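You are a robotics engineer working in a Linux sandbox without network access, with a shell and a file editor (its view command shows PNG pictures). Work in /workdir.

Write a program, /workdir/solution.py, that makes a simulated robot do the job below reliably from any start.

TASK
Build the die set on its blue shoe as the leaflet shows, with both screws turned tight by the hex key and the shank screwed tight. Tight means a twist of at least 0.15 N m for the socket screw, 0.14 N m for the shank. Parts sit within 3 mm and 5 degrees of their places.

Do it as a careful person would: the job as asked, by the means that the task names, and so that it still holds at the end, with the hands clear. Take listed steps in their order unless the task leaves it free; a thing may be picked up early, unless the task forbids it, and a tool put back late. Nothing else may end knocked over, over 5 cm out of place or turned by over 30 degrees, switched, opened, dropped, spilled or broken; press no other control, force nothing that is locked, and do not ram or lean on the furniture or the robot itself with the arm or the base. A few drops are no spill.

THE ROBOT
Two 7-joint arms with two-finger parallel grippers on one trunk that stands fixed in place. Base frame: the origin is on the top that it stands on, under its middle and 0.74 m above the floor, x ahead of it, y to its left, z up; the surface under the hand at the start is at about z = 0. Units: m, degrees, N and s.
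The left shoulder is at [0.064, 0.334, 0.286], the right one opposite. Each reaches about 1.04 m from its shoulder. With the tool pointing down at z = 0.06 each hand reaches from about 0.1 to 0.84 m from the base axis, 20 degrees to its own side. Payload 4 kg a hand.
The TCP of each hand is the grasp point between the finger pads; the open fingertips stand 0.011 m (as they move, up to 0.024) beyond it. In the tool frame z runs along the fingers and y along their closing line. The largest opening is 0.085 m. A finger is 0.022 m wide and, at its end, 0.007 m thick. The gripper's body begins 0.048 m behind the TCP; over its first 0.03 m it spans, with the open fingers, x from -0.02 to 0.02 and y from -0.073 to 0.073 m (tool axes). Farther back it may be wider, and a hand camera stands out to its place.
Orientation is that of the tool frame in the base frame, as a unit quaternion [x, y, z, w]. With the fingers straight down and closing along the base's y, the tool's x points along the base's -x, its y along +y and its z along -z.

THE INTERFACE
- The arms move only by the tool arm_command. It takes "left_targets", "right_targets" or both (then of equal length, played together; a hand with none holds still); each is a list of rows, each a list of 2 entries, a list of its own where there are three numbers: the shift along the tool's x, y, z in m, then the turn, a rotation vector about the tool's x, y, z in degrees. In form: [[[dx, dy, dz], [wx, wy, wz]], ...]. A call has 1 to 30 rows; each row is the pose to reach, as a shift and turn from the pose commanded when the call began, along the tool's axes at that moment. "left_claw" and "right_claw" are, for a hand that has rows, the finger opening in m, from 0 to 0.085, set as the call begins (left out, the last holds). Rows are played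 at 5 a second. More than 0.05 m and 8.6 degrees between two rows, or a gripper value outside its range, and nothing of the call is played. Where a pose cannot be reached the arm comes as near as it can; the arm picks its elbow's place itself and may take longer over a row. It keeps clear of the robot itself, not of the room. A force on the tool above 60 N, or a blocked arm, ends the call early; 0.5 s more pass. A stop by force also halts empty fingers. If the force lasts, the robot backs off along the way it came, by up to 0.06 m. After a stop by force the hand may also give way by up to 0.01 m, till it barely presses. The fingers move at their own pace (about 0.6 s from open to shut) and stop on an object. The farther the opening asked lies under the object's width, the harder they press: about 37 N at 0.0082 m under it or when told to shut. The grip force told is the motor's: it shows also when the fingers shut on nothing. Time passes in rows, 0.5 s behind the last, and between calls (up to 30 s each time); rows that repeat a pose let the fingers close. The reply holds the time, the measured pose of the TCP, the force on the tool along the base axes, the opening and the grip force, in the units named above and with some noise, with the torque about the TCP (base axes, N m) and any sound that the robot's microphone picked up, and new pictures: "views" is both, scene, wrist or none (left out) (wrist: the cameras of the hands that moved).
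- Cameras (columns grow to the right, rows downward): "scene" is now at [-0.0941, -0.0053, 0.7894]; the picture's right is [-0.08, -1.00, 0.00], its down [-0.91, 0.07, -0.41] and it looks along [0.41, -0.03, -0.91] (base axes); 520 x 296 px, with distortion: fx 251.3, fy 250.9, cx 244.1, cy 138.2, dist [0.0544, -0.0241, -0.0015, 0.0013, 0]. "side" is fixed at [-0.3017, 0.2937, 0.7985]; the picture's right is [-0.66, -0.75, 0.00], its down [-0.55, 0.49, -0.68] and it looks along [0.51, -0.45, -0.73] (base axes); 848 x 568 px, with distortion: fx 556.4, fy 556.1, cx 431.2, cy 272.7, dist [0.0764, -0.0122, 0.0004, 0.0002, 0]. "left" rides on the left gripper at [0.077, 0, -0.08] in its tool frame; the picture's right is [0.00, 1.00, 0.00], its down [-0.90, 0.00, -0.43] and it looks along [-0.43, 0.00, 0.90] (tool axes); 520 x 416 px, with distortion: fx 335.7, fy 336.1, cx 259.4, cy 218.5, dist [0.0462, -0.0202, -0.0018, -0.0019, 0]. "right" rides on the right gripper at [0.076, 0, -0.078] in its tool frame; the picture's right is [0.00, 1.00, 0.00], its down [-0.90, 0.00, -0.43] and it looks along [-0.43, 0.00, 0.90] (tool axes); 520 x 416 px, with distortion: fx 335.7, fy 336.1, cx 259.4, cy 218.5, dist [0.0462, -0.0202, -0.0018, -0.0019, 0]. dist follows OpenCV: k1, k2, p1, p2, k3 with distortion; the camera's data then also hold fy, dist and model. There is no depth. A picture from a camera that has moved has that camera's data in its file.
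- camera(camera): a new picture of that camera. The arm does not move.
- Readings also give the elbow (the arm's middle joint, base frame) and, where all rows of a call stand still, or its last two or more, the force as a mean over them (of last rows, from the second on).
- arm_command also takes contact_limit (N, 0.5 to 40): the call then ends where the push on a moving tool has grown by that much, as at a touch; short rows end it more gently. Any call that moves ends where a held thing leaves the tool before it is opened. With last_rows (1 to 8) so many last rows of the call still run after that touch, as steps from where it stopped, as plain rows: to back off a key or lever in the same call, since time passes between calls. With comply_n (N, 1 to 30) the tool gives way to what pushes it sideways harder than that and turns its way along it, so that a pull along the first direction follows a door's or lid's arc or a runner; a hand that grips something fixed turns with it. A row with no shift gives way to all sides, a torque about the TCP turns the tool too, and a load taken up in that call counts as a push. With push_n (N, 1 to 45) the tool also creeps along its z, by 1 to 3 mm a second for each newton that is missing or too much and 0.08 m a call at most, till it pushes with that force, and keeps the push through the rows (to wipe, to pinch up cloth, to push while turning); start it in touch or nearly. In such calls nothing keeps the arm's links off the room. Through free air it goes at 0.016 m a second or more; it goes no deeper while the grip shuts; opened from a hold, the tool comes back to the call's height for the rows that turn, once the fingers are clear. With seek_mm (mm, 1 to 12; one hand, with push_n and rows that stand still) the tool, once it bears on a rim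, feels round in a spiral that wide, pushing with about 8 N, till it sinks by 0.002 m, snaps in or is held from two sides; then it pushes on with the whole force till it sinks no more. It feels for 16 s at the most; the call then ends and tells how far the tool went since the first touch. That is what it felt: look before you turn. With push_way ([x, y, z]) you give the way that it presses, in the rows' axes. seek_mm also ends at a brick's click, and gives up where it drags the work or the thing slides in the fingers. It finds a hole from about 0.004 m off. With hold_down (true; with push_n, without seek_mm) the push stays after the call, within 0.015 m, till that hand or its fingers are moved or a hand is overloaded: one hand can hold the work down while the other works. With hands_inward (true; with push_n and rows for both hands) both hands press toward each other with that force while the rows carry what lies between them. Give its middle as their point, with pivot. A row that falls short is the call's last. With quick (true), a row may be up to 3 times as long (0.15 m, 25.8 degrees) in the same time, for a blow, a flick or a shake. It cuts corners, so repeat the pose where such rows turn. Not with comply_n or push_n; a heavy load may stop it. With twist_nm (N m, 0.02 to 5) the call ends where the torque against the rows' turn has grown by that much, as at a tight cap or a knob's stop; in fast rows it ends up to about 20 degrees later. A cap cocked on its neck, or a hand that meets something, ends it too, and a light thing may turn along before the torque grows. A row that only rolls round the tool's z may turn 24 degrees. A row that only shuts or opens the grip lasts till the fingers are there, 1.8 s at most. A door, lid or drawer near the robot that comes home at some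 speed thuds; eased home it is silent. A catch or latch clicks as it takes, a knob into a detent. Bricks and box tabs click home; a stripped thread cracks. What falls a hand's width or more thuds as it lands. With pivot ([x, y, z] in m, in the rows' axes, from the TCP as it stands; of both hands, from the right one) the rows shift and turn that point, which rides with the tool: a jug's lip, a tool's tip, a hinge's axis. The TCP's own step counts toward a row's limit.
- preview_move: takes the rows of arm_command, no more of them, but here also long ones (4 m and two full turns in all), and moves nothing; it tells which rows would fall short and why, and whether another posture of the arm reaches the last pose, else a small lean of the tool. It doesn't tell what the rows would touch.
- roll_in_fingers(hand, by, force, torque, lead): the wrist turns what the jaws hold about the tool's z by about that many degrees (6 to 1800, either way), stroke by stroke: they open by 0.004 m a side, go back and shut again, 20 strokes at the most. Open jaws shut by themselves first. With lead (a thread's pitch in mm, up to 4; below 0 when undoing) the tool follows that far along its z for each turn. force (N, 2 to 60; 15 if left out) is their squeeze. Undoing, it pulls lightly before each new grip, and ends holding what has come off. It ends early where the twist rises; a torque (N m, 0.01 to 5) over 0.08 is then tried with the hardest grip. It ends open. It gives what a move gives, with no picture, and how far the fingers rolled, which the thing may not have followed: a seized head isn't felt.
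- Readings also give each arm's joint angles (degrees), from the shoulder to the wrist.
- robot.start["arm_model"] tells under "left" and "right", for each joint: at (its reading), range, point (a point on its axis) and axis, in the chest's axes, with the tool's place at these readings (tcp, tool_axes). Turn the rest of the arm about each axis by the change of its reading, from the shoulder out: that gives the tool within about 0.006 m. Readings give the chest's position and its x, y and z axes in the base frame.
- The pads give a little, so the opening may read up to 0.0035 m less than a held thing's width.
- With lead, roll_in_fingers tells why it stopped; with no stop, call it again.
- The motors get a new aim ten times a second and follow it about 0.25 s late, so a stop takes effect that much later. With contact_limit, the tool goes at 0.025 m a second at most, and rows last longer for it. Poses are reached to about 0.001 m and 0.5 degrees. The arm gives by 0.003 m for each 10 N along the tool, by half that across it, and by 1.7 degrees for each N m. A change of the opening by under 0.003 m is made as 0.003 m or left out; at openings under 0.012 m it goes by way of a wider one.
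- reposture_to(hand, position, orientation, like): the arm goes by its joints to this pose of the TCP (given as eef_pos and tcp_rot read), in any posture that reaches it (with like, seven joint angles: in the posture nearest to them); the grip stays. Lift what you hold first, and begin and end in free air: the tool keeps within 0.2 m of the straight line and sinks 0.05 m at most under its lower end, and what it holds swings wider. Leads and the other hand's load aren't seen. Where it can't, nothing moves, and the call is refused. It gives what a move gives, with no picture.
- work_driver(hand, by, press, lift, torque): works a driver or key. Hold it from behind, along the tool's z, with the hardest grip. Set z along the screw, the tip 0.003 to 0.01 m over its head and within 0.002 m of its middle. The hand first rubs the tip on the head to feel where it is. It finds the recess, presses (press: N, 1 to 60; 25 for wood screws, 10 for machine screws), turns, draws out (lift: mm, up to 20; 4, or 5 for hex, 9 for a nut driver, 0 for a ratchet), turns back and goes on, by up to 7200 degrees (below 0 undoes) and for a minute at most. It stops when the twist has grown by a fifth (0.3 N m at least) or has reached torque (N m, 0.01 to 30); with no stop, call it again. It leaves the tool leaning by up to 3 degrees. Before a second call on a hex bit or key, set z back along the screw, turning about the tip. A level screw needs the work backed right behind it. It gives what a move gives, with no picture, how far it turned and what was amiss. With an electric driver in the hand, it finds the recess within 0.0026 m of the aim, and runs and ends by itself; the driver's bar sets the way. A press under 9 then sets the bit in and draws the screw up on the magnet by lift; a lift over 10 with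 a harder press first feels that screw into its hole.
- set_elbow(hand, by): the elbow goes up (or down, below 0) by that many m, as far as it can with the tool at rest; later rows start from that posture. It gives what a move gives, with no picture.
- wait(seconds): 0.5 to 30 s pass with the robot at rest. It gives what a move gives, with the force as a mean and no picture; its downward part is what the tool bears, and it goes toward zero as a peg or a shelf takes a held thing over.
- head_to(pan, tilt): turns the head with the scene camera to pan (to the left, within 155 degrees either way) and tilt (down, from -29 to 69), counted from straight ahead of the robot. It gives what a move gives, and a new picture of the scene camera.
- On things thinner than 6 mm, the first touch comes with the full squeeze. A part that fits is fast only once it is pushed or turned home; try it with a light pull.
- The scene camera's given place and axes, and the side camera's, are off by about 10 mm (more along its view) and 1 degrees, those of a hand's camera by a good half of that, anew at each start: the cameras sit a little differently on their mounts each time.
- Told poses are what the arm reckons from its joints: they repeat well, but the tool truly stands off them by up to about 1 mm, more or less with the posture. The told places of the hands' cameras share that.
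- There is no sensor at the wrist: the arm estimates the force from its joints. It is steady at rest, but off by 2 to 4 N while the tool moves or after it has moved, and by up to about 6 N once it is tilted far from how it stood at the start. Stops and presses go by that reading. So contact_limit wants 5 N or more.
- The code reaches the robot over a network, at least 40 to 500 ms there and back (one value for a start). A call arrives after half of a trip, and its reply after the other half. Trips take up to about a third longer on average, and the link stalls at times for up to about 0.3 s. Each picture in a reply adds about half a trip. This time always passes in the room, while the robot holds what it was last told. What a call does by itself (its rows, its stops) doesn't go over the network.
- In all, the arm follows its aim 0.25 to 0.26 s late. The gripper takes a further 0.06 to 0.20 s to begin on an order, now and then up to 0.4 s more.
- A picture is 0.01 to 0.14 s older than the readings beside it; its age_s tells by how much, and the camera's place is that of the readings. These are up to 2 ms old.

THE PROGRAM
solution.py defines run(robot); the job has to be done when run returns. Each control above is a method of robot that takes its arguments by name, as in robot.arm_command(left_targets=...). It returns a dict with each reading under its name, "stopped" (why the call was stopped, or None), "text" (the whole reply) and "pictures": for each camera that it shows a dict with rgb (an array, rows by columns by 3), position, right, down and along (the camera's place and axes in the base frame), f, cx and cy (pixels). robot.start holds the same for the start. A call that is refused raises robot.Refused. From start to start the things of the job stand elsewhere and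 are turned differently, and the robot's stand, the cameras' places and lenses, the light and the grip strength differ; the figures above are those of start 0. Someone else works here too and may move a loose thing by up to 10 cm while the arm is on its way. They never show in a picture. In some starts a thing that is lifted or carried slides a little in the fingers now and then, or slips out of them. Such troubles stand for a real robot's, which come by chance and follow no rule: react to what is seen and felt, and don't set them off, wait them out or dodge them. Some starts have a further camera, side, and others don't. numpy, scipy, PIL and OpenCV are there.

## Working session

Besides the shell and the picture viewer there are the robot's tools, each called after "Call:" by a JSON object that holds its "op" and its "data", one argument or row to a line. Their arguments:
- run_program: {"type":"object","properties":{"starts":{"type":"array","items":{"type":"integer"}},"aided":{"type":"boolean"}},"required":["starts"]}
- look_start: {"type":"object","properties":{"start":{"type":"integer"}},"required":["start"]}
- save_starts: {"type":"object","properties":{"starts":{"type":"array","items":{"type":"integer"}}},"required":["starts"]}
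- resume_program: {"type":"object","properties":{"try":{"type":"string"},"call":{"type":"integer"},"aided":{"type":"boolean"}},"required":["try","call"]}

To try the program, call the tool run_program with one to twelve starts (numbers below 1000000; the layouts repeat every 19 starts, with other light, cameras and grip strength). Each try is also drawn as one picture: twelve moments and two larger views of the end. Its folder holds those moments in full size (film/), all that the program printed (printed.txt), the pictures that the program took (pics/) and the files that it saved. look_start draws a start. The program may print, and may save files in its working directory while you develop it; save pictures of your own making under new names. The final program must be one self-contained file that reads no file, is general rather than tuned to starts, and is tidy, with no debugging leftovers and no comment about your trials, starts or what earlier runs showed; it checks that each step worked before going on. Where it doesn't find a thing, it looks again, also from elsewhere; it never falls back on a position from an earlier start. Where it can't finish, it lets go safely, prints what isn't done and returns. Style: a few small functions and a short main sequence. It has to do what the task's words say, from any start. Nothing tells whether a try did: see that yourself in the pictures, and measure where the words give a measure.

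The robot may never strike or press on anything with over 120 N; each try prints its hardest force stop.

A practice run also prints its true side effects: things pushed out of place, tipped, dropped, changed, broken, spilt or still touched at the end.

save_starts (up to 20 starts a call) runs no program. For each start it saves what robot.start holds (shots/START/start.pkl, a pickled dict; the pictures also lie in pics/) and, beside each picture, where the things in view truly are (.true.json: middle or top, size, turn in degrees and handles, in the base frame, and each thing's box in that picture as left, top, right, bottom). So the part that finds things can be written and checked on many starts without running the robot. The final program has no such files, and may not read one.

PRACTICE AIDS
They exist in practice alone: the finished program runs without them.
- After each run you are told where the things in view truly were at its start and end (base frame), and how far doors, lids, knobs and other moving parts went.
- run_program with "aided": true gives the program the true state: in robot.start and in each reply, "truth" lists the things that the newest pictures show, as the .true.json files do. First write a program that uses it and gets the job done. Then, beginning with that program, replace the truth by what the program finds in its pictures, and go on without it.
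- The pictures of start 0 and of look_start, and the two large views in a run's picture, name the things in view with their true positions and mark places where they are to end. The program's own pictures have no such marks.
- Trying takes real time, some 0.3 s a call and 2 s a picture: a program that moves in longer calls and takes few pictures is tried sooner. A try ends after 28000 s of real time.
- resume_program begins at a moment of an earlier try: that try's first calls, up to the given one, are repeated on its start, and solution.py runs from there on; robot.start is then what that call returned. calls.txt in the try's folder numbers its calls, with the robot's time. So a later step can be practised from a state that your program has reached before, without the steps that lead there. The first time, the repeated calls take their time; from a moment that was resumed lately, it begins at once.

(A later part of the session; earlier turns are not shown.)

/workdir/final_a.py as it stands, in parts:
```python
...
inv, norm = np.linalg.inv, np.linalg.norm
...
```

Call:
{"op": "run_program", "data": {
  "starts": [200,201,202,203,204,205,206,207,208,209,210,211],
  "aided": false
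}}

```text
start 200: the program ran to its end; ended at 1969 s after 1025 calls; force stops 0; side effects: none; picture: runs/038_start200/film.png
truly, at the start (base frame, m): thin pillar middle [0.295, -0.109, 0.056], turned -90.0 degrees; thick pillar middle [0.295, -0.149, 0.056], turned -90.0 degrees; die block middle [0.464, 0.124, 0.008], turned -145.0 degrees; die bush middle [0.393, 0.263, 0.008], turned 157.0 degrees; stripper plate middle [0.316, 0.191, 0.006], turned -176.0 degrees; die spring middle [0.446, 0.219, 0.025], turned 174.0 degrees; die spring middle [0.438, 0.324, 0.025], turned -168.0 degrees; top plate middle [0.382, 0.441, 0.01], turned -105.0 degrees; punch middle [0.163, -0.119, 0.028], turned -120.0 degrees; socket screw middle [0.347, -0.213, 0.005], turned -51.0 degrees; socket screw middle [0.228, -0.177, 0.005], turned 53.0 degrees; shank middle [0.488, -0.125, 0.016], turned -16.0 degrees; hex key middle [0.41, -0.221, 0.063], turned -90.0 degrees; die shoe middle [0.325, 0.05, 0.021], turned -90.0 degrees; leaflet middle [0.636, 0.14, 0.133], turned -92.0 degrees; tool oil spray can middle [0.691, 0.498, 0.1], turned -93.0 degrees
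truly, at the end (base frame, m): thin pillar middle [0.333, 0.108, 0.053], turned -79.0 degrees; thick pillar middle [0.315, -0.003, 0.053], turned -79.0 degrees; die block middle [0.324, 0.052, 0.028], turned -98.0 degrees; die bush middle [0.324, 0.052, 0.028], turned 86.0 degrees; stripper plate middle [0.324, 0.052, 0.042], turned -98.0 degrees; die spring middle [0.332, 0.107, 0.045], turned 124.0 degrees; die spring middle [0.316, -0.003, 0.045], turned 123.0 degrees; top plate middle [0.325, 0.053, 0.08], turned -100.0 degrees; punch middle [0.324, 0.053, 0.072], turned -91.0 degrees; socket screw middle [0.313, 0.075, 0.033], turned 144.0 degrees; socket screw middle [0.335, 0.03, 0.033], turned 67.0 degrees; shank middle [0.325, 0.053, 0.109], turned -73.0 degrees

start 201: the program ran to its end; ended at 1887 s after 1051 calls; force stops 0; side effects: none; picture: runs/038_start201/film.png
truly, at the start (base frame, m): thin pillar middle [0.295, -0.059, 0.056], turned -90.0 degrees; thick pillar middle [0.295, -0.099, 0.056], turned -90.0 degrees; die block middle [0.221, 0.124, 0.008], turned 29.0 degrees; die bush middle [0.251, 0.003, 0.008], turned -64.0 degrees; stripper plate middle [0.319, 0.32, 0.006], turned -71.0 degrees; die spring middle [0.136, 0.403, 0.025], turned 127.0 degrees; die spring middle [0.305, 0.234, 0.025], turned -23.0 degrees; top plate middle [0.447, 0.356, 0.01], turned -55.0 degrees; punch middle [0.393, 0.199, 0.028], turned 55.0 degrees; socket screw middle [0.185, -0.218, 0.005], turned -2.0 degrees; socket screw middle [0.214, -0.114, 0.005], turned 86.0 degrees; shank middle [0.472, 0.001, 0.016], turned 111.0 degrees; hex key middle [0.41, -0.171, 0.063], turned -90.0 degrees; leaflet middle [0.649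, 0.027, 0.133], turned -97.0 degrees; die shoe middle [0.325, 0.1, 0.021], turned -90.0 degrees; carton middle [0.691, -0.265, 0.025], turned -89.0 degrees
truly, at the end (base frame, m): thin pillar middle [0.326, 0.157, 0.053], turned -73.0 degrees; thick pillar middle [0.324, 0.045, 0.053], turned -71.0 degrees; die block middle [0.325, 0.1, 0.028], turned 90.0 degrees; die bush middle [0.325, 0.1, 0.028], turned -63.0 degrees; stripper plate middle [0.325, 0.1, 0.042], turned -90.0 degrees; die spring middle [0.326, 0.156, 0.045], turned 8.0 degrees; die spring middle [0.324, 0.044, 0.045], turned -23.0 degrees; top plate middle [0.325, 0.101, 0.08], turned -91.0 degrees; punch middle [0.325, 0.101, 0.072], turned 42.0 degrees; socket screw middle [0.339, 0.079, 0.033], turned 13.0 degrees; socket screw middle [0.311, 0.121, 0.033], turned 14.0 degrees; shank middle [0.325, 0.101, 0.109], turned -82.0 degrees

start 202: the program ran to its end; ended at 1755 s after 1043 calls; force stops 0; side effects: none; picture: runs/038_start202/film.png
truly, at the start (base frame, m): thin pillar middle [0.295, -0.259, 0.056], turned -90.0 degrees; thick pillar middle [0.295, -0.299, 0.056], turned -90.0 degrees; die block middle [0.181, -0.082, 0.008], turned -152.0 degrees; die bush middle [0.218, 0.228, 0.008], turned -39.0 degrees; stripper plate middle [0.303, 0.267, 0.006], turned 148.0 degrees; die spring middle [0.396, 0.02, 0.025], turned 12.0 degrees; die spring middle [0.418, -0.071, 0.025], turned -106.0 degrees; top plate middle [0.269, 0.121, 0.01], turned 6.0 degrees; punch middle [0.435, 0.103, 0.028], turned -140.0 degrees; socket screw middle [0.319, -0.204, 0.005], turned -129.0 degrees; socket screw middle [0.233, -0.228, 0.005], turned 97.0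 degrees; shank middle [0.437, -0.141, 0.016], turned -48.0 degrees; hex key middle [0.41, -0.371, 0.063], turned -90.0 degrees; leaflet middle [0.654, -0.121, 0.133], turned -92.0 degrees; die shoe middle [0.325, -0.1, 0.021], turned -90.0 degrees; carton middle [0.691, -0.465, 0.025], turned -89.0 degrees
truly, at the end (base frame, m): thin pillar middle [0.339, -0.047, 0.053], turned -90.0 degrees; thick pillar middle [0.304, -0.154, 0.053], turned -116.0 degrees; die block middle [0.322, -0.1, 0.028], turned -108.0 degrees; die bush middle [0.322, -0.1, 0.028], turned -99.0 degrees; stripper plate middle [0.322, -0.1, 0.042], turned 72.0 degrees; die spring middle [0.338, -0.047, 0.045], turned 11.0 degrees; die spring middle [0.304, -0.154, 0.045], turned -86.0 degrees; top plate middle [0.322, -0.101, 0.08], turned -108.0 degrees; punch middle [0.322, -0.101, 0.072], turned -142.0 degrees; socket screw middle [0.315, -0.076, 0.033], turned -2.0 degrees; socket screw middle [0.329, -0.124, 0.033], turned 115.0 degrees; shank middle [0.322, -0.101, 0.109], turned -146.0 degrees; hex key middle [0.41, -0.37, 0.063], turned -89.0 degrees

start 203: the program ran to its end; ended at 1465 s after 824 calls; force stops 0; side effects: none; picture: runs/038_start203/film.png
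truly, at the start (base frame, m): thin pillar middle [0.295, -0.109, 0.056], turned -90.0 degrees; thick pillar middle [0.295, -0.149, 0.056], turned -90.0 degrees; die block middle [0.287, 0.275, 0.008], turned -70.0 degrees; die bush middle [0.444, 0.094, 0.008], turned -110.0 degrees; stripper plate middle [0.428, 0.172, 0.006], turned -113.0 degrees; die spring middle [0.108, 0.192, 0.025], turned -129.0 degrees; die spring middle [0.438, 0.386, 0.025], turned -80.0 degrees; top plate middle [0.524, 0.401, 0.01], turned -93.0 degrees; punch middle [0.506, -0.081, 0.028], turned -137.0 degrees; socket screw middle [0.354, -0.101, 0.005], turned -37.0 degrees; socket screw middle [0.19, -0.117, 0.005], turned 165.0 degrees; shank middle [0.469, -0.017, 0.016], turned -103.0 degrees; hex key middle [0.41, -0.221, 0.063], turned -90.0 degrees; leaflet middle [0.646, 0.036, 0.133], turned -91.0 degrees; tool oil spray can middle [0.691, 0.498, 0.1], turned -93.0 degrees; die shoe middle [0.325, 0.05, 0.021], turned -90.0 degrees
truly, at the end (base frame, m): thin pillar middle [0.33, 0.106, 0.053], turned -76.0 degrees; thick pillar middle [0.318, -0.005, 0.053], turned -77.0 degrees; die block middle [0.324, 0.05, 0.028], turned -96.0 degrees; die bush middle [0.324, 0.051, 0.028], turned -95.0 degrees; stripper plate middle [0.324, 0.05, 0.042], turned -96.0 degrees; die spring middle [0.33, 0.106, 0.045], turned -154.0 degrees; die spring middle [0.317, -0.005, 0.045], turned -167.0 degrees; top plate middle [0.324, 0.051, 0.08], turned -97.0 degrees; punch middle [0.324, 0.05, 0.072], turned -145.0 degrees; socket screw middle [0.312, 0.072, 0.033], turned 175.0 degrees; socket screw middle [0.336, 0.028, 0.033], turned -159.0 degrees; shank middle [0.324, 0.051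, 0.109], turned 43.0 degrees

start 204: the program ran to its end; ended at 1352 s after 757 calls; force stops 0; side effects: none; picture: runs/038_start204/film.png
truly, at the start (base frame, m): thin pillar middle [0.245, -0.209, 0.056], turned -90.0 degrees; thick pillar middle [0.245, -0.249, 0.056], turned -90.0 degrees; die block middle [0.143, -0.147, 0.008], turned 53.0 degrees; die bush middle [0.18, -0.079, 0.008], turned -118.0 degrees; stripper plate middle [0.39, 0.22, 0.006], turned -19.0 degrees; die spring middle [0.317, 0.064, 0.025], turned 165.0 degrees; die spring middle [0.387, 0.044, 0.025], turned -42.0 degrees; top plate middle [0.203, 0.094, 0.01], turned 176.0 degrees; punch middle [0.369, -0.052, 0.028], turned -79.0 degrees; socket screw middle [0.167, -0.408, 0.005], turned 172.0 degrees; socket screw middle [0.305, -0.214, 0.005], turned 11.0 degrees; shank middle [0.393, -0.152, 0.016], turned -165.0 degrees; die shoe middle [0.275, -0.05, 0.021], turned -90.0 degrees; leaflet middle [0.595, -0.063, 0.133], turned -91.0 degrees; hex key middle [0.36, -0.321, 0.063], turned -90.0 degrees; paste tin middle [0.641, -0.522, 0.023], turned -93.0 degrees
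truly, at the end (base frame, m): thin pillar middle [0.275, 0.006, 0.053], turned -72.0 degrees; thick pillar middle [0.274, -0.106, 0.053], turned -70.0 degrees; die block middle [0.275, -0.05, 0.028], turned 90.0 degrees; die bush middle [0.275, -0.05, 0.028], turned -120.0 degrees; stripper plate middle [0.275, -0.05, 0.042], turned -90.0 degrees; die spring middle [0.274, -0.106, 0.045], turned 165.0 degrees; die spring middle [0.275, 0.007, 0.045], turned -63.0 degrees; top plate middle [0.275, -0.05, 0.08], turned -91.0 degrees; punch middle [0.274, -0.05, 0.072], turned -81.0 degrees; socket screw middle [0.289, -0.071, 0.033], turned 18.0 degrees; socket screw middle [0.261, -0.029, 0.033], turned 58.0 degrees; shank middle [0.275, -0.05, 0.109], turned 19.0 degrees

start 205: the program ran to its end; ended at 1899 s after 888 calls; force stops 0; side effects: none; picture: runs/038_start205/film.png
truly, at the start (base frame, m): thin pillar middle [0.295, -0.259, 0.056], turned -90.0 degrees; thick pillar middle [0.295, -0.299, 0.056], turned -90.0 degrees; die block middle [0.195, 0.013, 0.008], turned 139.0 degrees; die bush middle [0.278, 0.246, 0.008], turned 167.0 degrees; stripper plate middle [0.122, 0.202, 0.006], turned -106.0 degrees; die spring middle [0.377, 0.019, 0.025], turned 163.0 degrees; die spring middle [0.301, 0.153, 0.025], turned -171.0 degrees; top plate middle [0.406, 0.24, 0.01], turned 95.0 degrees; punch middle [0.406, -0.207, 0.028], turned -58.0 degrees; socket screw middle [0.176, -0.242, 0.005], turned 103.0 degrees; socket screw middle [0.16, -0.324, 0.005], turned -92.0 degrees; shank middle [0.432, -0.102, 0.016], turned -134.0 degrees; hex key middle [0.41, -0.371, 0.063], turned -90.0 degrees; leaflet middle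 [0.653, -0.02, 0.133], turned -87.0 degrees; tool oil spray can middle [0.691, 0.348, 0.1], turned -93.0 degrees; die shoe middle [0.325, -0.1, 0.021], turned -90.0 degrees
truly, at the end (base frame, m): thin pillar middle [0.341, -0.045, 0.053], turned -84.0 degrees; thick pillar middle [0.315, -0.154, 0.053], turned -64.0 degrees; die block middle [0.328, -0.1, 0.028], turned 77.0 degrees; die bush middle [0.328, -0.1, 0.028], turned 113.0 degrees; stripper plate middle [0.328, -0.1, 0.042], turned -102.0 degrees; die spring middle [0.315, -0.154, 0.045], turned 169.0 degrees; die spring middle [0.34, -0.046, 0.045], turned 175.0 degrees; top plate middle [0.328, -0.099, 0.08], turned -105.0 degrees; punch middle [0.328, -0.099, 0.072], turned -35.0 degrees; socket screw middle [0.337, -0.123, 0.033], turned -83.0 degrees; socket screw middle [0.319, -0.076, 0.033], turned 78.0 degrees; shank middle [0.328, -0.099, 0.109], turned 155.0 degrees; hex key middle [0.41, -0.371, 0.063], turned -90.0 degrees

start 206: the program ran to its end; ended at 2318 s after 1466 calls; force stops 0; side effects: none; picture: runs/038_start206/film.png
truly, at the start (base frame, m): thin pillar middle [0.295, -0.159, 0.056], turned -90.0 degrees; thick pillar middle [0.295, -0.199, 0.056], turned -90.0 degrees; die block middle [0.165, 0.238, 0.008], turned -77.0 degrees; die bush middle [0.179, -0.047, 0.008], turned 130.0 degrees; stripper plate middle [0.461, 0.353, 0.006], turned 160.0 degrees; die spring middle [0.343, -0.118, 0.025], turned 118.0 degrees; die spring middle [0.17, 0.32, 0.025], turned -37.0 degrees; top plate middle [0.378, 0.197, 0.01], turned -167.0 degrees; punch middle [0.188, -0.288, 0.028], turned 113.0 degrees; socket screw middle [0.237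, -0.159, 0.005], turned 86.0 degrees; socket screw middle [0.338, -0.251, 0.005], turned -39.0 degrees; shank middle [0.474, 0.084, 0.016], turned -11.0 degrees; hex key middle [0.41, -0.271, 0.063], turned -90.0 degrees; leaflet middle [0.627, -0.043, 0.133], turned -91.0 degrees; carton middle [0.691, -0.365, 0.025], turned -89.0 degrees; die shoe middle [0.325, 0.0, 0.021], turned -90.0 degrees
truly, at the end (base frame, m): thin pillar middle [0.331, 0.057, 0.053], turned -87.0 degrees; thick pillar middle [0.321, -0.055, 0.053], turned -78.0 degrees; die block middle [0.326, 0.001, 0.028], turned -95.0 degrees; die bush middle [0.326, 0.001, 0.028], turned 125.0 degrees; stripper plate middle [0.326, 0.001, 0.042], turned 85.0 degrees; die spring middle [0.32, -0.055, 0.045], turned 131.0 degrees; die spring middle [0.331, 0.059, 0.045], turned -23.0 degrees; top plate middle [0.326, 0.001, 0.08], turned -95.0 degrees; socket screw middle [0.338, -0.021, 0.033], turned -80.0 degrees; socket screw middle [0.313, 0.023, 0.033], turned -112.0 degrees; shank middle [0.326, 0.001, 0.109], turned 52.0 degrees

start 207: the program ran to its end; ended at 1288 s after 717 calls; force stops 0; side effects: none; picture: runs/038_start207/film.png
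truly, at the start (base frame, m): thin pillar middle [0.245, -0.109, 0.056], turned -90.0 degrees; thick pillar middle [0.245, -0.149, 0.056], turned -90.0 degrees; die block middle [0.109, 0.088, 0.008], turned 86.0 degrees; die bush middle [0.46, 0.245, 0.008], turned 36.0 degrees; stripper plate middle [0.186, 0.181, 0.006], turned -156.0 degrees; die spring middle [0.297, -0.098, 0.025], turned 139.0 degrees; die spring middle [0.193, 0.281, 0.025], turned -174.0 degrees; top plate middle [0.323, 0.452, 0.01], turned 149.0 degrees; punch middle [0.431, 0.004, 0.028], turned 56.0 degrees; socket screw middle [0.263, -0.271, 0.005], turned 19.0 degrees; socket screw middle [0.088, -0.219, 0.005], turned -174.0 degrees; shank middle [0.441, -0.061, 0.016], turned -35.0 degrees; hex key middle [0.36, -0.221, 0.063], turned -90.0 degrees; leaflet middle [0.611, 0.026, 0.133], turned -94.0 degrees; tool oil spray can middle [0.641, 0.498, 0.1], turned -93.0 degrees; die shoe middle [0.275, 0.05, 0.021], turned -90.0 degrees
truly, at the end (base frame, m): thin pillar middle [0.281, 0.106, 0.053], turned -77.0 degrees; thick pillar middle [0.268, -0.005, 0.053], turned -79.0 degrees; die block middle [0.274, 0.05, 0.028], turned 84.0 degrees; die bush middle [0.274, 0.05, 0.028], turned -32.0 degrees; stripper plate middle [0.274, 0.05, 0.042], turned -97.0 degrees; die spring middle [0.268, -0.005, 0.045], turned 151.0 degrees; die spring middle [0.281, 0.108, 0.045], turned 177.0 degrees; top plate middle [0.274, 0.051, 0.08], turned -97.0 degrees; punch middle [0.274, 0.051, 0.072], turned 51.0 degrees; socket screw middle [0.263, 0.073, 0.033], turned -116.0 degrees; socket screw middle [0.286, 0.028, 0.033], turned -7.0 degrees; shank middle [0.274, 0.051, 0.109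], turned 83.0 degrees

start 208: the program ran to its end; ended at 1443 s after 754 calls; force stops 0; side effects: none; picture: runs/038_start208/film.png
truly, at the start (base frame, m): thin pillar middle [0.245, -0.109, 0.056], turned -90.0 degrees; thick pillar middle [0.245, -0.149, 0.056], turned -90.0 degrees; die block middle [0.384, -0.069, 0.008], turned 54.0 degrees; die bush middle [0.446, 0.249, 0.008], turned -116.0 degrees; stripper plate middle [0.318, 0.199, 0.006], turned -114.0 degrees; die spring middle [0.115, 0.187, 0.025], turned -35.0 degrees; die spring middle [0.383, 0.107, 0.025], turned 54.0 degrees; top plate middle [0.329, 0.407, 0.01], turned -100.0 degrees; punch middle [0.287, -0.109, 0.028], turned 132.0 degrees; socket screw middle [0.434, -0.227, 0.005], turned -17.0 degrees; socket screw middle [0.163, -0.225, 0.005], turned 94.0 degrees; shank middle [0.406, 0.008, 0.016], turned -15.0 degrees; hex key middle [0.36, -0.221, 0.063], turned -90.0 degrees; leaflet middle [0.604, 0.033, 0.133], turned -87.0 degrees; die shoe middle [0.275, 0.05, 0.021], turned -90.0 degrees; carton middle [0.641, -0.315, 0.025], turned -89.0 degrees
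truly, at the end (base frame, m): thin pillar middle [0.282, 0.105, 0.053], turned -77.0 degrees; thick pillar middle [0.265, -0.006, 0.053], turned -78.0 degrees; die block middle [0.274, 0.049, 0.028], turned 81.0 degrees; die bush middle [0.274, 0.049, 0.028], turned 177.0 degrees; stripper plate middle [0.274, 0.05, 0.042], turned -99.0 degrees; die spring middle [0.283, 0.106, 0.045], turned -23.0 degrees; die spring middle [0.265, -0.006, 0.045], turned 47.0 degrees; top plate middle [0.274, 0.05, 0.08], turned -99.0 degrees; punch middle [0.274, 0.05, 0.072], turned 146.0 degrees; socket screw middle [0.263, 0.073, 0.033], turned -19.0 degrees; socket screw middle [0.285, 0.027, 0.033], turned 18.0 degrees; shank middle [0.274, 0.05, 0.109], turned 43.0 degrees

start 209: the program ran to its end; ended at 1846 s after 826 calls; force stops 0; side effects: none; picture: runs/038_start209/film.png
truly, at the start (base frame, m): thin pillar middle [0.245, -0.309, 0.056], turned -90.0 degrees; thick pillar middle [0.245, -0.349, 0.056], turned -90.0 degrees; die block middle [0.079, -0.192, 0.008], turned 99.0 degrees; die bush middle [0.136, 0.149, 0.008], turned 154.0 degrees; stripper plate middle [0.072, 0.224, 0.006], turned -122.0 degrees; die spring middle [0.478, 0.131, 0.025], turned -79.0 degrees; die spring middle [0.364, -0.039, 0.025], turned -108.0 degrees; top plate middle [0.24, 0.028, 0.01], turned -167.0 degrees; punch middle [0.171, -0.19, 0.028], turned -22.0 degrees; socket screw middle [0.198, -0.371, 0.005], turned -64.0 degrees; socket screw middle [0.302, -0.476, 0.005], turned 0.0 degrees; shank middle [0.403, -0.236, 0.016], turned 128.0 degrees; leaflet middle [0.591, -0.153, 0.133], turned -86.0 degrees; hex key middle [0.36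, -0.421, 0.063], turned -90.0 degrees; paste tin middle [0.641, -0.622, 0.023], turned -93.0 degrees; carton middle [0.641, -0.515, 0.025], turned -89.0 degrees
truly, at the end (base frame, m): thin pillar middle [0.279, -0.096, 0.053], turned -75.0 degrees; thick pillar middle [0.266, -0.207, 0.053], turned -75.0 degrees; die block middle [0.273, -0.151, 0.028], turned 83.0 degrees; die bush middle [0.273, -0.151, 0.028], turned 108.0 degrees; stripper plate middle [0.273, -0.151, 0.042], turned -97.0 degrees; die spring middle [0.279, -0.095, 0.045], turned -123.0 degrees; die spring middle [0.266, -0.207, 0.045], turned -135.0 degrees; top plate middle [0.272, -0.152, 0.08], turned -97.0 degrees; punch middle [0.272, -0.151, 0.072], turned -11.0 degrees; socket screw middle [0.261, -0.128, 0.033], turned 66.0 degrees; socket screw middle [0.285, -0.173, 0.033], turned -94.0 degrees; shank middle [0.272, -0.152, 0.109], turned 124.0 degrees; hex key middle [0.36, -0.421, 0.063], turned -90.0 degrees

start 210: the program ran to its end; ended at 1882 s after 858 calls; force stops 0; side effects: none; picture: runs/038_start210/film.png
truly, at the start (base frame, m): thin pillar middle [0.096, -0.038, 0.056], turned -135.0 degrees; thick pillar middle [0.068, -0.066, 0.056], turned -135.0 degrees; die block middle [0.422, 0.13, 0.008], turned 126.0 degrees; die bush middle [0.365, 0.068, 0.008], turned -43.0 degrees; stripper plate middle [0.287, 0.374, 0.006], turned -54.0 degrees; die spring middle [0.485, 0.23, 0.025], turned -168.0 degrees; die spring middle [0.161, 0.257, 0.025], turned 140.0 degrees; top plate middle [0.359, 0.215, 0.01], turned -136.0 degrees; punch middle [0.326, 0.032, 0.028], turned -5.0 degrees; socket screw middle [0.083, -0.118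, 0.005], turned 155.0 degrees; socket screw middle [-0.033, -0.125, 0.005], turned 131.0 degrees; shank middle [0.21, -0.169, 0.016], turned -1.0 degrees; leaflet middle [0.411, -0.228, 0.133], turned -139.0 degrees; die shoe middle [0.23, 0.053, 0.021], turned -135.0 degrees; hex key middle [0.098, -0.199, 0.063], turned -135.0 degrees; tool oil spray can middle [0.805, 0.112, 0.1], turned -138.0 degrees
truly, at the end (base frame, m): thin pillar middle [0.272, 0.09, 0.053], turned -100.0 degrees; thick pillar middle [0.188, 0.016, 0.053], turned -121.0 degrees; die block middle [0.23, 0.053, 0.028], turned 42.0 degrees; die bush middle [0.231, 0.053, 0.028], turned -68.0 degrees; stripper plate middle [0.23, 0.053, 0.042], turned 41.0 degrees; die spring middle [0.188, 0.016, 0.045], turned 107.0 degrees; die spring middle [0.273, 0.091, 0.045], turned -165.0 degrees; top plate middle [0.23, 0.053, 0.08], turned -139.0 degrees; punch middle [0.23, 0.053, 0.072], turned -5.0 degrees; socket screw middle [0.224, 0.029, 0.033], turned 16.0 degrees; socket screw middle [0.237, 0.078, 0.033], turned -35.0 degrees; shank middle [0.23, 0.053, 0.109], turned -65.0 degrees; leaflet middle [0.411, -0.228, 0.133], turned -139.0 degrees; hex key middle [0.098, -0.199, 0.063], turned -135.0 degrees; carton middle [0.231, -0.464, 0.025], turned -134.0 degrees; die shoe middle [0.23, 0.053, 0.021], turned -138.0 degrees

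start 211: the program ran to its end; ended at 1840 s after 1049 calls; force stops 0; side effects: none; picture: runs/038_start211/film.png
truly, at the start (base frame, m): thin pillar middle [0.295, -0.159, 0.056], turned -90.0 degrees; thick pillar middle [0.295, -0.199, 0.056], turned -90.0 degrees; die block middle [0.453, 0.023, 0.008], turned -36.0 degrees; die bush middle [0.2, -0.097, 0.008], turned 77.0 degrees; stripper plate middle [0.121, -0.027, 0.006], turned -52.0 degrees; die spring middle [0.289, 0.14, 0.025], turned -159.0 degrees; die spring middle [0.45, 0.113, 0.025], turned 84.0 degrees; top plate middle [0.24, 0.284, 0.01], turned -83.0 degrees; punch middle [0.212, -0.054, 0.028], turned 124.0 degrees; socket screw middle [0.195, -0.228, 0.005], turned 174.0 degrees; socket screw middle [0.222, -0.174, 0.005], turned -8.0 degrees; shank middle [0.443, -0.092, 0.016], turned -24.0 degrees; hex key middle [0.41, -0.271, 0.063], turned -90.0 degrees; leaflet middle [0.654, -0.024, 0.133], turned -92.0 degrees; die shoe middle [0.325, 0.0, 0.021], turned -90.0 degrees; carton middle [0.691, -0.365, 0.025], turned -89.0 degrees
truly, at the end (base frame, m): thin pillar middle [0.331, 0.055, 0.053], turned -76.0 degrees; thick pillar middle [0.318, -0.056, 0.053], turned -76.0 degrees; die block middle [0.324, 0.0, 0.028], turned -95.0 degrees; die bush middle [0.325, -0.001, 0.028], turned 71.0 degrees; stripper plate middle [0.325, 0.0, 0.042], turned 85.0 degrees; die spring middle [0.318, -0.056, 0.045], turned -162.0 degrees; die spring middle [0.33, 0.055, 0.045], turned 97.0 degrees; top plate middle [0.324, 0.0, 0.08], turned -98.0 degrees; punch middle [0.324, 0.0, 0.072], turned 123.0 degrees; socket screw middle [0.312, 0.022, 0.033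], turned -154.0 degrees; socket screw middle [0.336, -0.022, 0.033], turned -2.0 degrees; shank middle [0.324, 0.0, 0.109], turned -102.0 degrees
```

```bash
cd /workdir; md5sum solution.py final_a.py; for d in runs/038_*; do echo "== $d: $(cat $d/printed.txt | head -5)"; done; ls runs/038_start206; ls runs/038_start206/film; tail -5 runs/038_start206/calls.txt | cut -c1-300
```

```text
3f0bfa3e17d48466203d5752bd1b11b4  solution.py
3f0bfa3e17d48466203d5752bd1b11b4  final_a.py
== runs/038_start200: 
== runs/038_start201: 
== runs/038_start202: 
== runs/038_start203: 
== runs/038_start204: 
== runs/038_start205: 
== runs/038_start206: 
== runs/038_start207: 
== runs/038_start208: 
== runs/038_start209: 
== runs/038_start210: 
== runs/038_start211: 
calls.txt
film
film.png
pics
printed.txt
solution.py
00_0s.png
01_54s.png
02_140s.png
03_223s.png
04_360s.png
05_554s.png
06_851s.png
07_1050s.png
08_1304s.png
09_1605s.png
10_1982s.png
11_2318s.png
1462 2308.0 s arm_command
1463 2309.0 s arm_command
1464 2309.1 s preview_move
1465 2315.7 s arm_command
1466 2318.0 s arm_command
```

View /workdir/runs/038_start206/film.png

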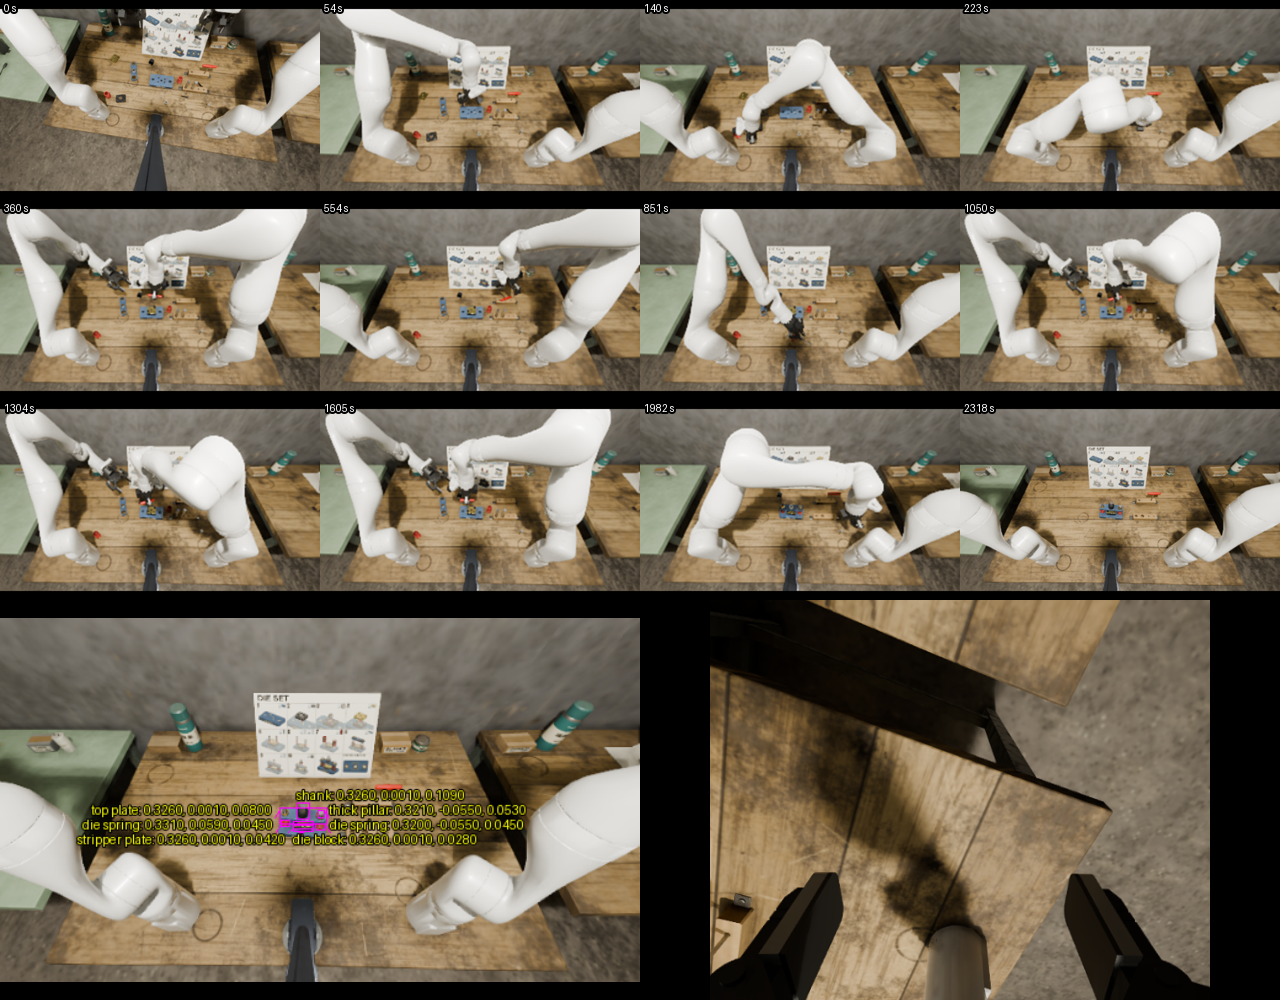

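```bash
cd /workdir; ls runs/038_start206/pics | grep png | tail -14; python3 - <<'EOF'
from PIL import Image, ImageDraw
import glob
f=sorted(glob.glob('runs/038_start206/pics/*.png'),key=lambda p:int(p.split('/')[-1].split('_')[0]))[-12:]
W=Image.new('RGB',(520*4,416*3))
for i,p in enumerate(f):
    im=Image.open(p).convert('RGB').resize((520,416)); ImageDraw.Draw(im).text((5,5),p.split('/')[-1],fill='yellow'); W.paste(im,(520*(i%4),416*(i//4)))
W.save('v/last206.png')
EOF
```

```text
948_right.png
949_left.png
957_left.png
960_right.png
961_left.png
970_left.png
973_right.png
974_left.png
977_left.png
980_right.png
981_left.png
984_left.png
987_right.png
988_left.png
```

View /workdir/v/last206.png

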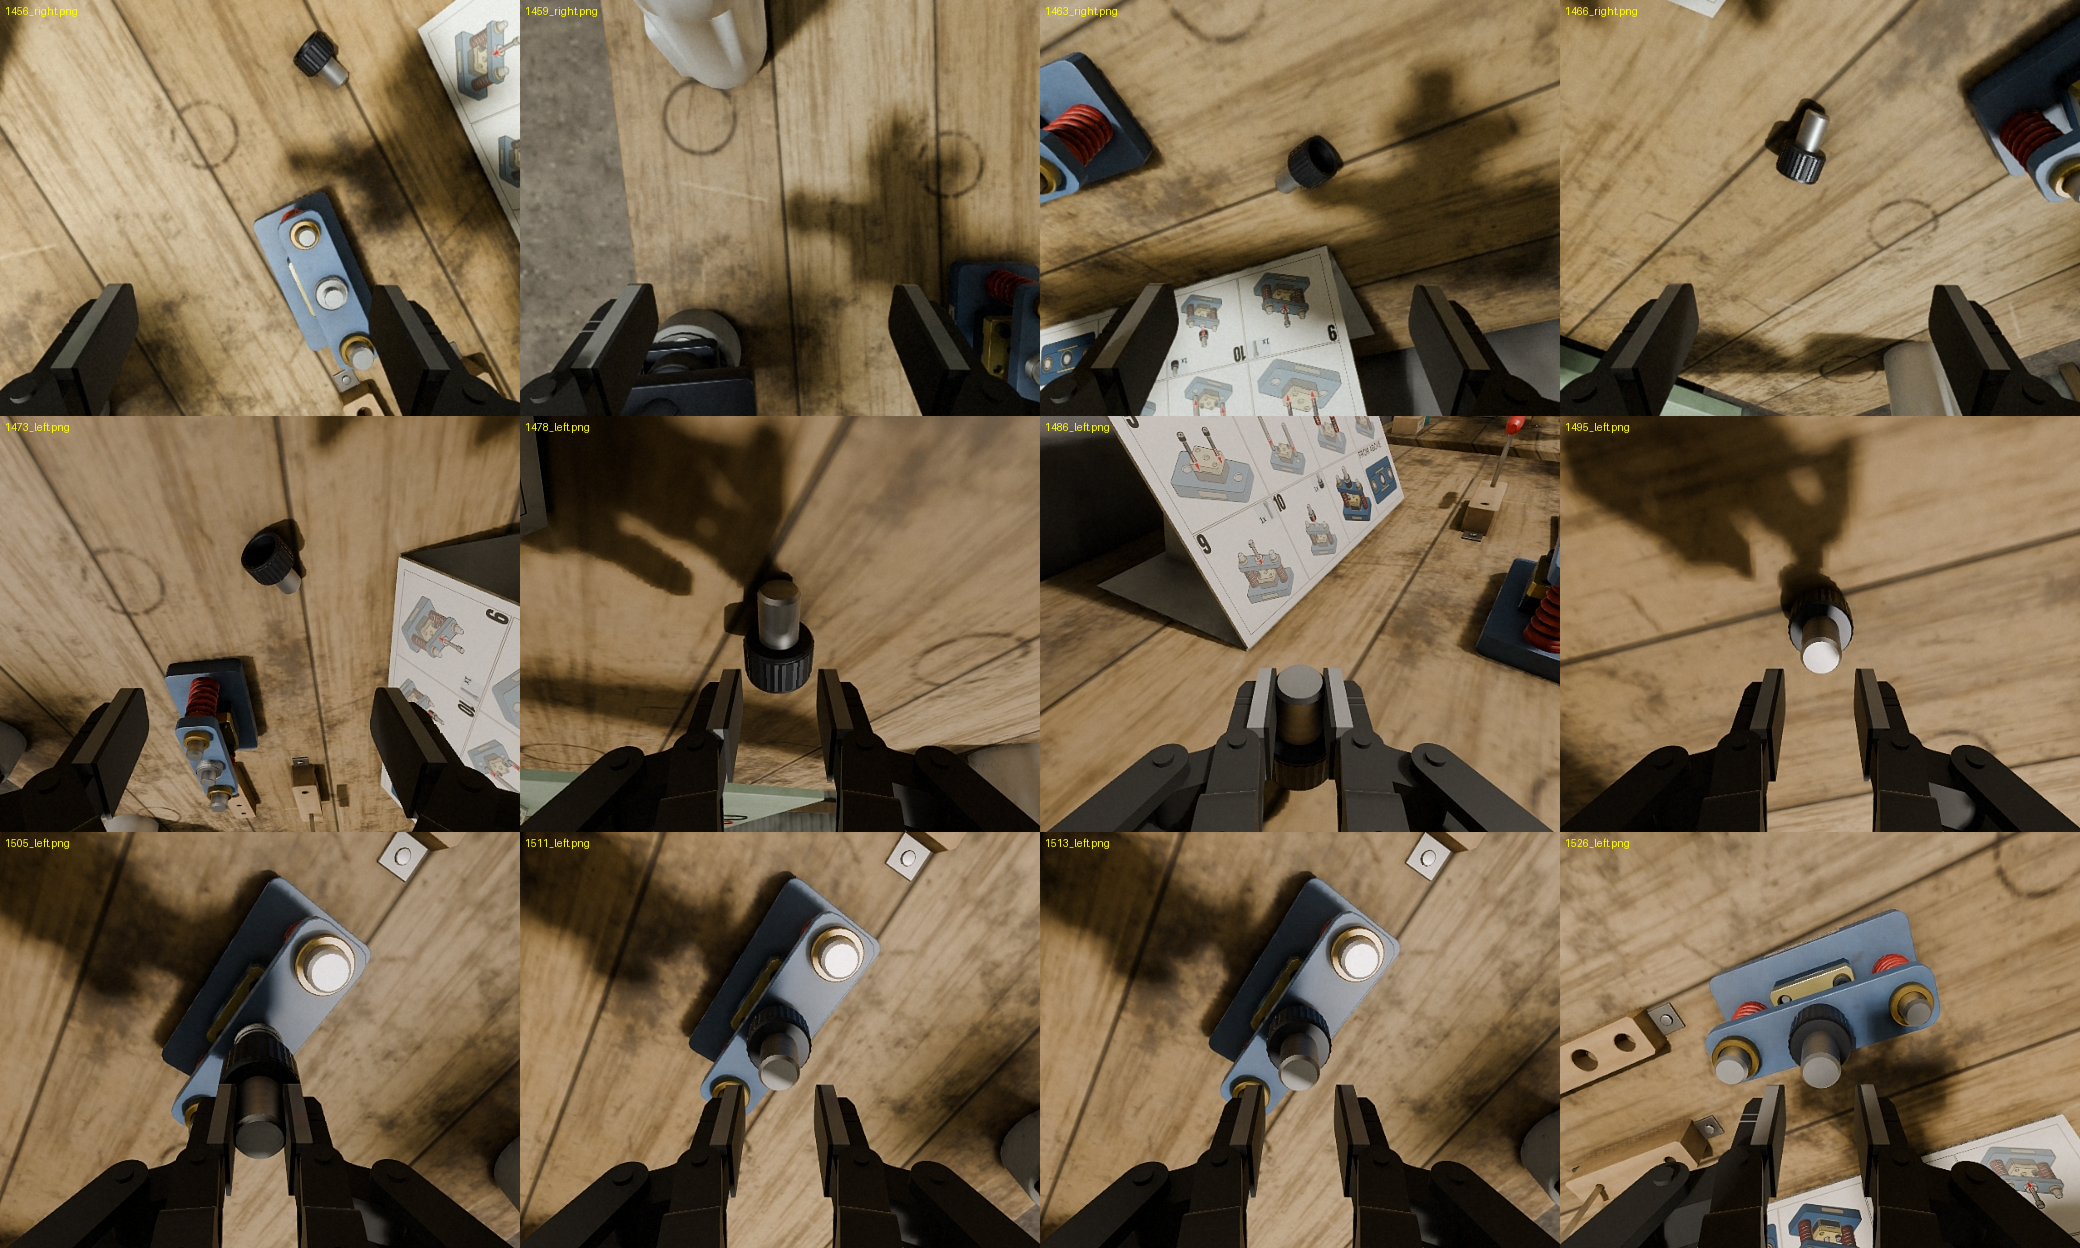

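```bash
cd /workdir; cat > end038.txt <<'EOF'
200 -90 | tn .333 .108 .053; tk .315 -.003 .053; bl .324 .052 .028 -98; bu .324 .052 .028; st .324 .052 .042 -98; sp .332 .107 .045; sp .316 -.003 .045; tp .325 .053 .080 -100; pu .324 .053 .072; sc .313 .075 .033; sc .335 .030 .033; sh .325 .053 .109
201 -90 | tn .326 .157 .053; tk .324 .045 .053; bl .325 .100 .028 90; bu .325 .100 .028; st .325 .100 .042 -90; sp .326 .156 .045; sp .324 .044 .045; tp .325 .101 .080 -91; pu .325 .101 .072; sc .339 .079 .033; sc .311 .121 .033; sh .325 .101 .109
202 -90 | tn .339 -.047 .053; tk .304 -.154 .053; bl .322 -.100 .028 -108; bu .322 -.100 .028; st .322 -.100 .042 72; sp .338 -.047 .045; sp .304 -.154 .045; tp .322 -.101 .080 -108; pu .322 -.101 .072; sc .315 -.076 .033; sc .329 -.124 .033; sh .322 -.101 .109
203 -90 | tn .330 .106 .053; tk .318 -.005 .053; bl .324 .050 .028 -96; bu .324 .051 .028; st .324 .050 .042 -96; sp .330 .106 .045; sp .317 -.005 .045; tp .324 .051 .080 -97; pu .324 .050 .072; sc .312 .072 .033; sc .336 .028 .033; sh .324 .051 .109
204 -90 | tn .275 .006 .053; tk .274 -.106 .053; bl .275 -.050 .028 90; bu .275 -.050 .028; st .275 -.050 .042 -90; sp .274 -.106 .045; sp .275 .007 .045; tp .275 -.050 .080 -91; pu .274 -.050 .072; sc .289 -.071 .033; sc .261 -.029 .033; sh .275 -.050 .109
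205 -90 | tn .341 -.045 .053; tk .315 -.154 .053; bl .328 -.100 .028 77; bu .328 -.100 .028; st .328 -.100 .042 -102; sp .315 -.154 .045; sp .340 -.046 .045; tp .328 -.099 .080 -105; pu .328 -.099 .072; sc .337 -.123 .033; sc .319 -.076 .033; sh .328 -.099 .109
206 -90 | tn .331 .057 .053; tk .321 -.055 .053; bl .326 .001 .028 -95; bu .326 .001 .028; st .326 .001 .042 85; sp .320 -.055 .045; sp .331 .059 .045; tp .326 .001 .080 -95; sc .338 -.021 .033; sc .313 .023 .033; sh .326 .001 .109
207 -90 | tn .281 .106 .053; tk .268 -.005 .053; bl .274 .050 .028 84; bu .274 .050 .028; st .274 .050 .042 -97; sp .268 -.005 .045; sp .281 .108 .045; tp .274 .051 .080 -97; pu .274 .051 .072; sc .263 .073 .033; sc .286 .028 .033; sh .274 .051 .109
208 -90 | tn .282 .105 .053; tk .265 -.006 .053; bl .274 .049 .028 81; bu .274 .049 .028; st .274 .050 .042 -99; sp .283 .106 .045; sp .265 -.006 .045; tp .274 .050 .080 -99; pu .274 .050 .072; sc .263 .073 .033; sc .285 .027 .033; sh .274 .050 .109
209 -90 | tn .279 -.096 .053; tk .266 -.207 .053; bl .273 -.151 .028 83; bu .273 -.151 .028; st .273 -.151 .042 -97; sp .279 -.095 .045; sp .266 -.207 .045; tp .272 -.152 .080 -97; pu .272 -.151 .072; sc .261 -.128 .033; sc .285 -.173 .033; sh .272 -.152 .109
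210 -135 | tn .272 .090 .053; tk .188 .016 .053; bl .230 .053 .028 42; bu .231 .053 .028; st .230 .053 .042 41; sp .188 .016 .045; sp .273 .091 .045; tp .230 .053 .080 -139; pu .230 .053 .072; sc .224 .029 .033; sc .237 .078 .033; sh .230 .053 .109
211 -90 | tn .331 .055 .053; tk .318 -.056 .053; bl .324 .000 .028 -95; bu .325 -.001 .028; st .325 .000 .042 85; sp .318 -.056 .045; sp .330 .055 .045; tp .324 .000 .080 -98; pu .324 .000 .072; sc .312 .022 .033; sc .336 -.022 .033; sh .324 .000 .109
EOF
cat > t93.py <<'EOF'
import sys, numpy as np
P={'tn':[(-56,0,53)],'tk':[(56,0,53)],'bl':[(0,0,28)],'bu':[(0,0,28)],'st':[(0,0,42)],'sp':[(-56,0,45),(56,0,45)],'tp':[(0,0,80)],'pu':[(0,0,72)],'sc':[(21,14,33),(-21,-14,33)],'sh':[(0,0,109)]}
for l in open(sys.argv[1]):
    h,b=l.split('|'); s,y0=h.split(); it=[(w.split()[0],np.array(w.split()[1:],float)) for w in b.split(';')]
    d=dict(it); o=d['bl'][:2]*1000; t=(d['bl'][3]-float(y0)+90)%180-90; a=np.radians(float(y0)+t); R=np.array([[np.cos(a),np.sin(a)],[-np.sin(a),np.cos(a)]])
    e=[(min(np.linalg.norm(np.r_[R@(v[:2]*1000-o),v[2]*1000]-p) for p in P[k]),k) for k,v in it]
    print(s,'die turned',t,'worst offset %.1f mm (%s)'%max(e),'plate yaw',(d['tp'][3]-d['bl'][3]+90)%180-90, len(it),'parts listed')
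EOF
python3 t93.py end038.txt
python3 - <<'EOF'
from PIL import Image, ImageDraw
import glob
W=Image.new('RGB',(520*4,416*3))
for i,d in enumerate(sorted(glob.glob('runs/038_*'))):
    p=sorted(glob.glob(d+'/pics/*.png'),key=lambda p:int(p.split('/')[-1].split('_')[0]))[-1]
    im=Image.open(p).convert('RGB').resize((520,416)); ImageDraw.Draw(im).text((5,5),p[5:],fill='yellow'); W.paste(im,(520*(i%4),416*(i//4)))
W.save('v/last038.png')
W=Image.new('RGB',(520*4,310*3))
for i,d in enumerate(sorted(glob.glob('runs/038_*'))):
    p=sorted(glob.glob(d+'/film/*.png'))[-1]
    im=Image.open(p).convert('RGB').resize((520,310)); ImageDraw.Draw(im).text((5,5),p[5:],fill='yellow'); W.paste(im,(520*(i%4),310*(i//4)))
W.save('v/end038.png')
EOF
```

```text
200 die turned -8.0 worst offset 1.4 mm (tp) plate yaw -2.0 12 parts listed
201 die turned 0.0 worst offset 1.4 mm (tn) plate yaw -1.0 12 parts listed
202 die turned -18.0 worst offset 1.3 mm (sp) plate yaw 0.0 12 parts listed
203 die turned -6.0 worst offset 1.3 mm (sp) plate yaw -1.0 12 parts listed
204 die turned 0.0 worst offset 1.0 mm (tk) plate yaw -1.0 12 parts listed
205 die turned -13.0 worst offset 1.0 mm (tp) plate yaw -2.0 12 parts listed
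206 die turned -5.0 worst offset 2.2 mm (sp) plate yaw 0.0 11 parts listed
207 die turned -6.0 worst offset 2.6 mm (sp) plate yaw -1.0 12 parts listed
208 die turned -9.0 worst offset 1.7 mm (sp) plate yaw 0.0 12 parts listed
209 die turned -7.0 worst offset 1.4 mm (tp) plate yaw 0.0 12 parts listed
210 die turned -3.0 worst offset 1.5 mm (sp) plate yaw -1.0 12 parts listed
211 die turned -5.0 worst offset 2.3 mm (tn) plate yaw -3.0 12 parts listed
```

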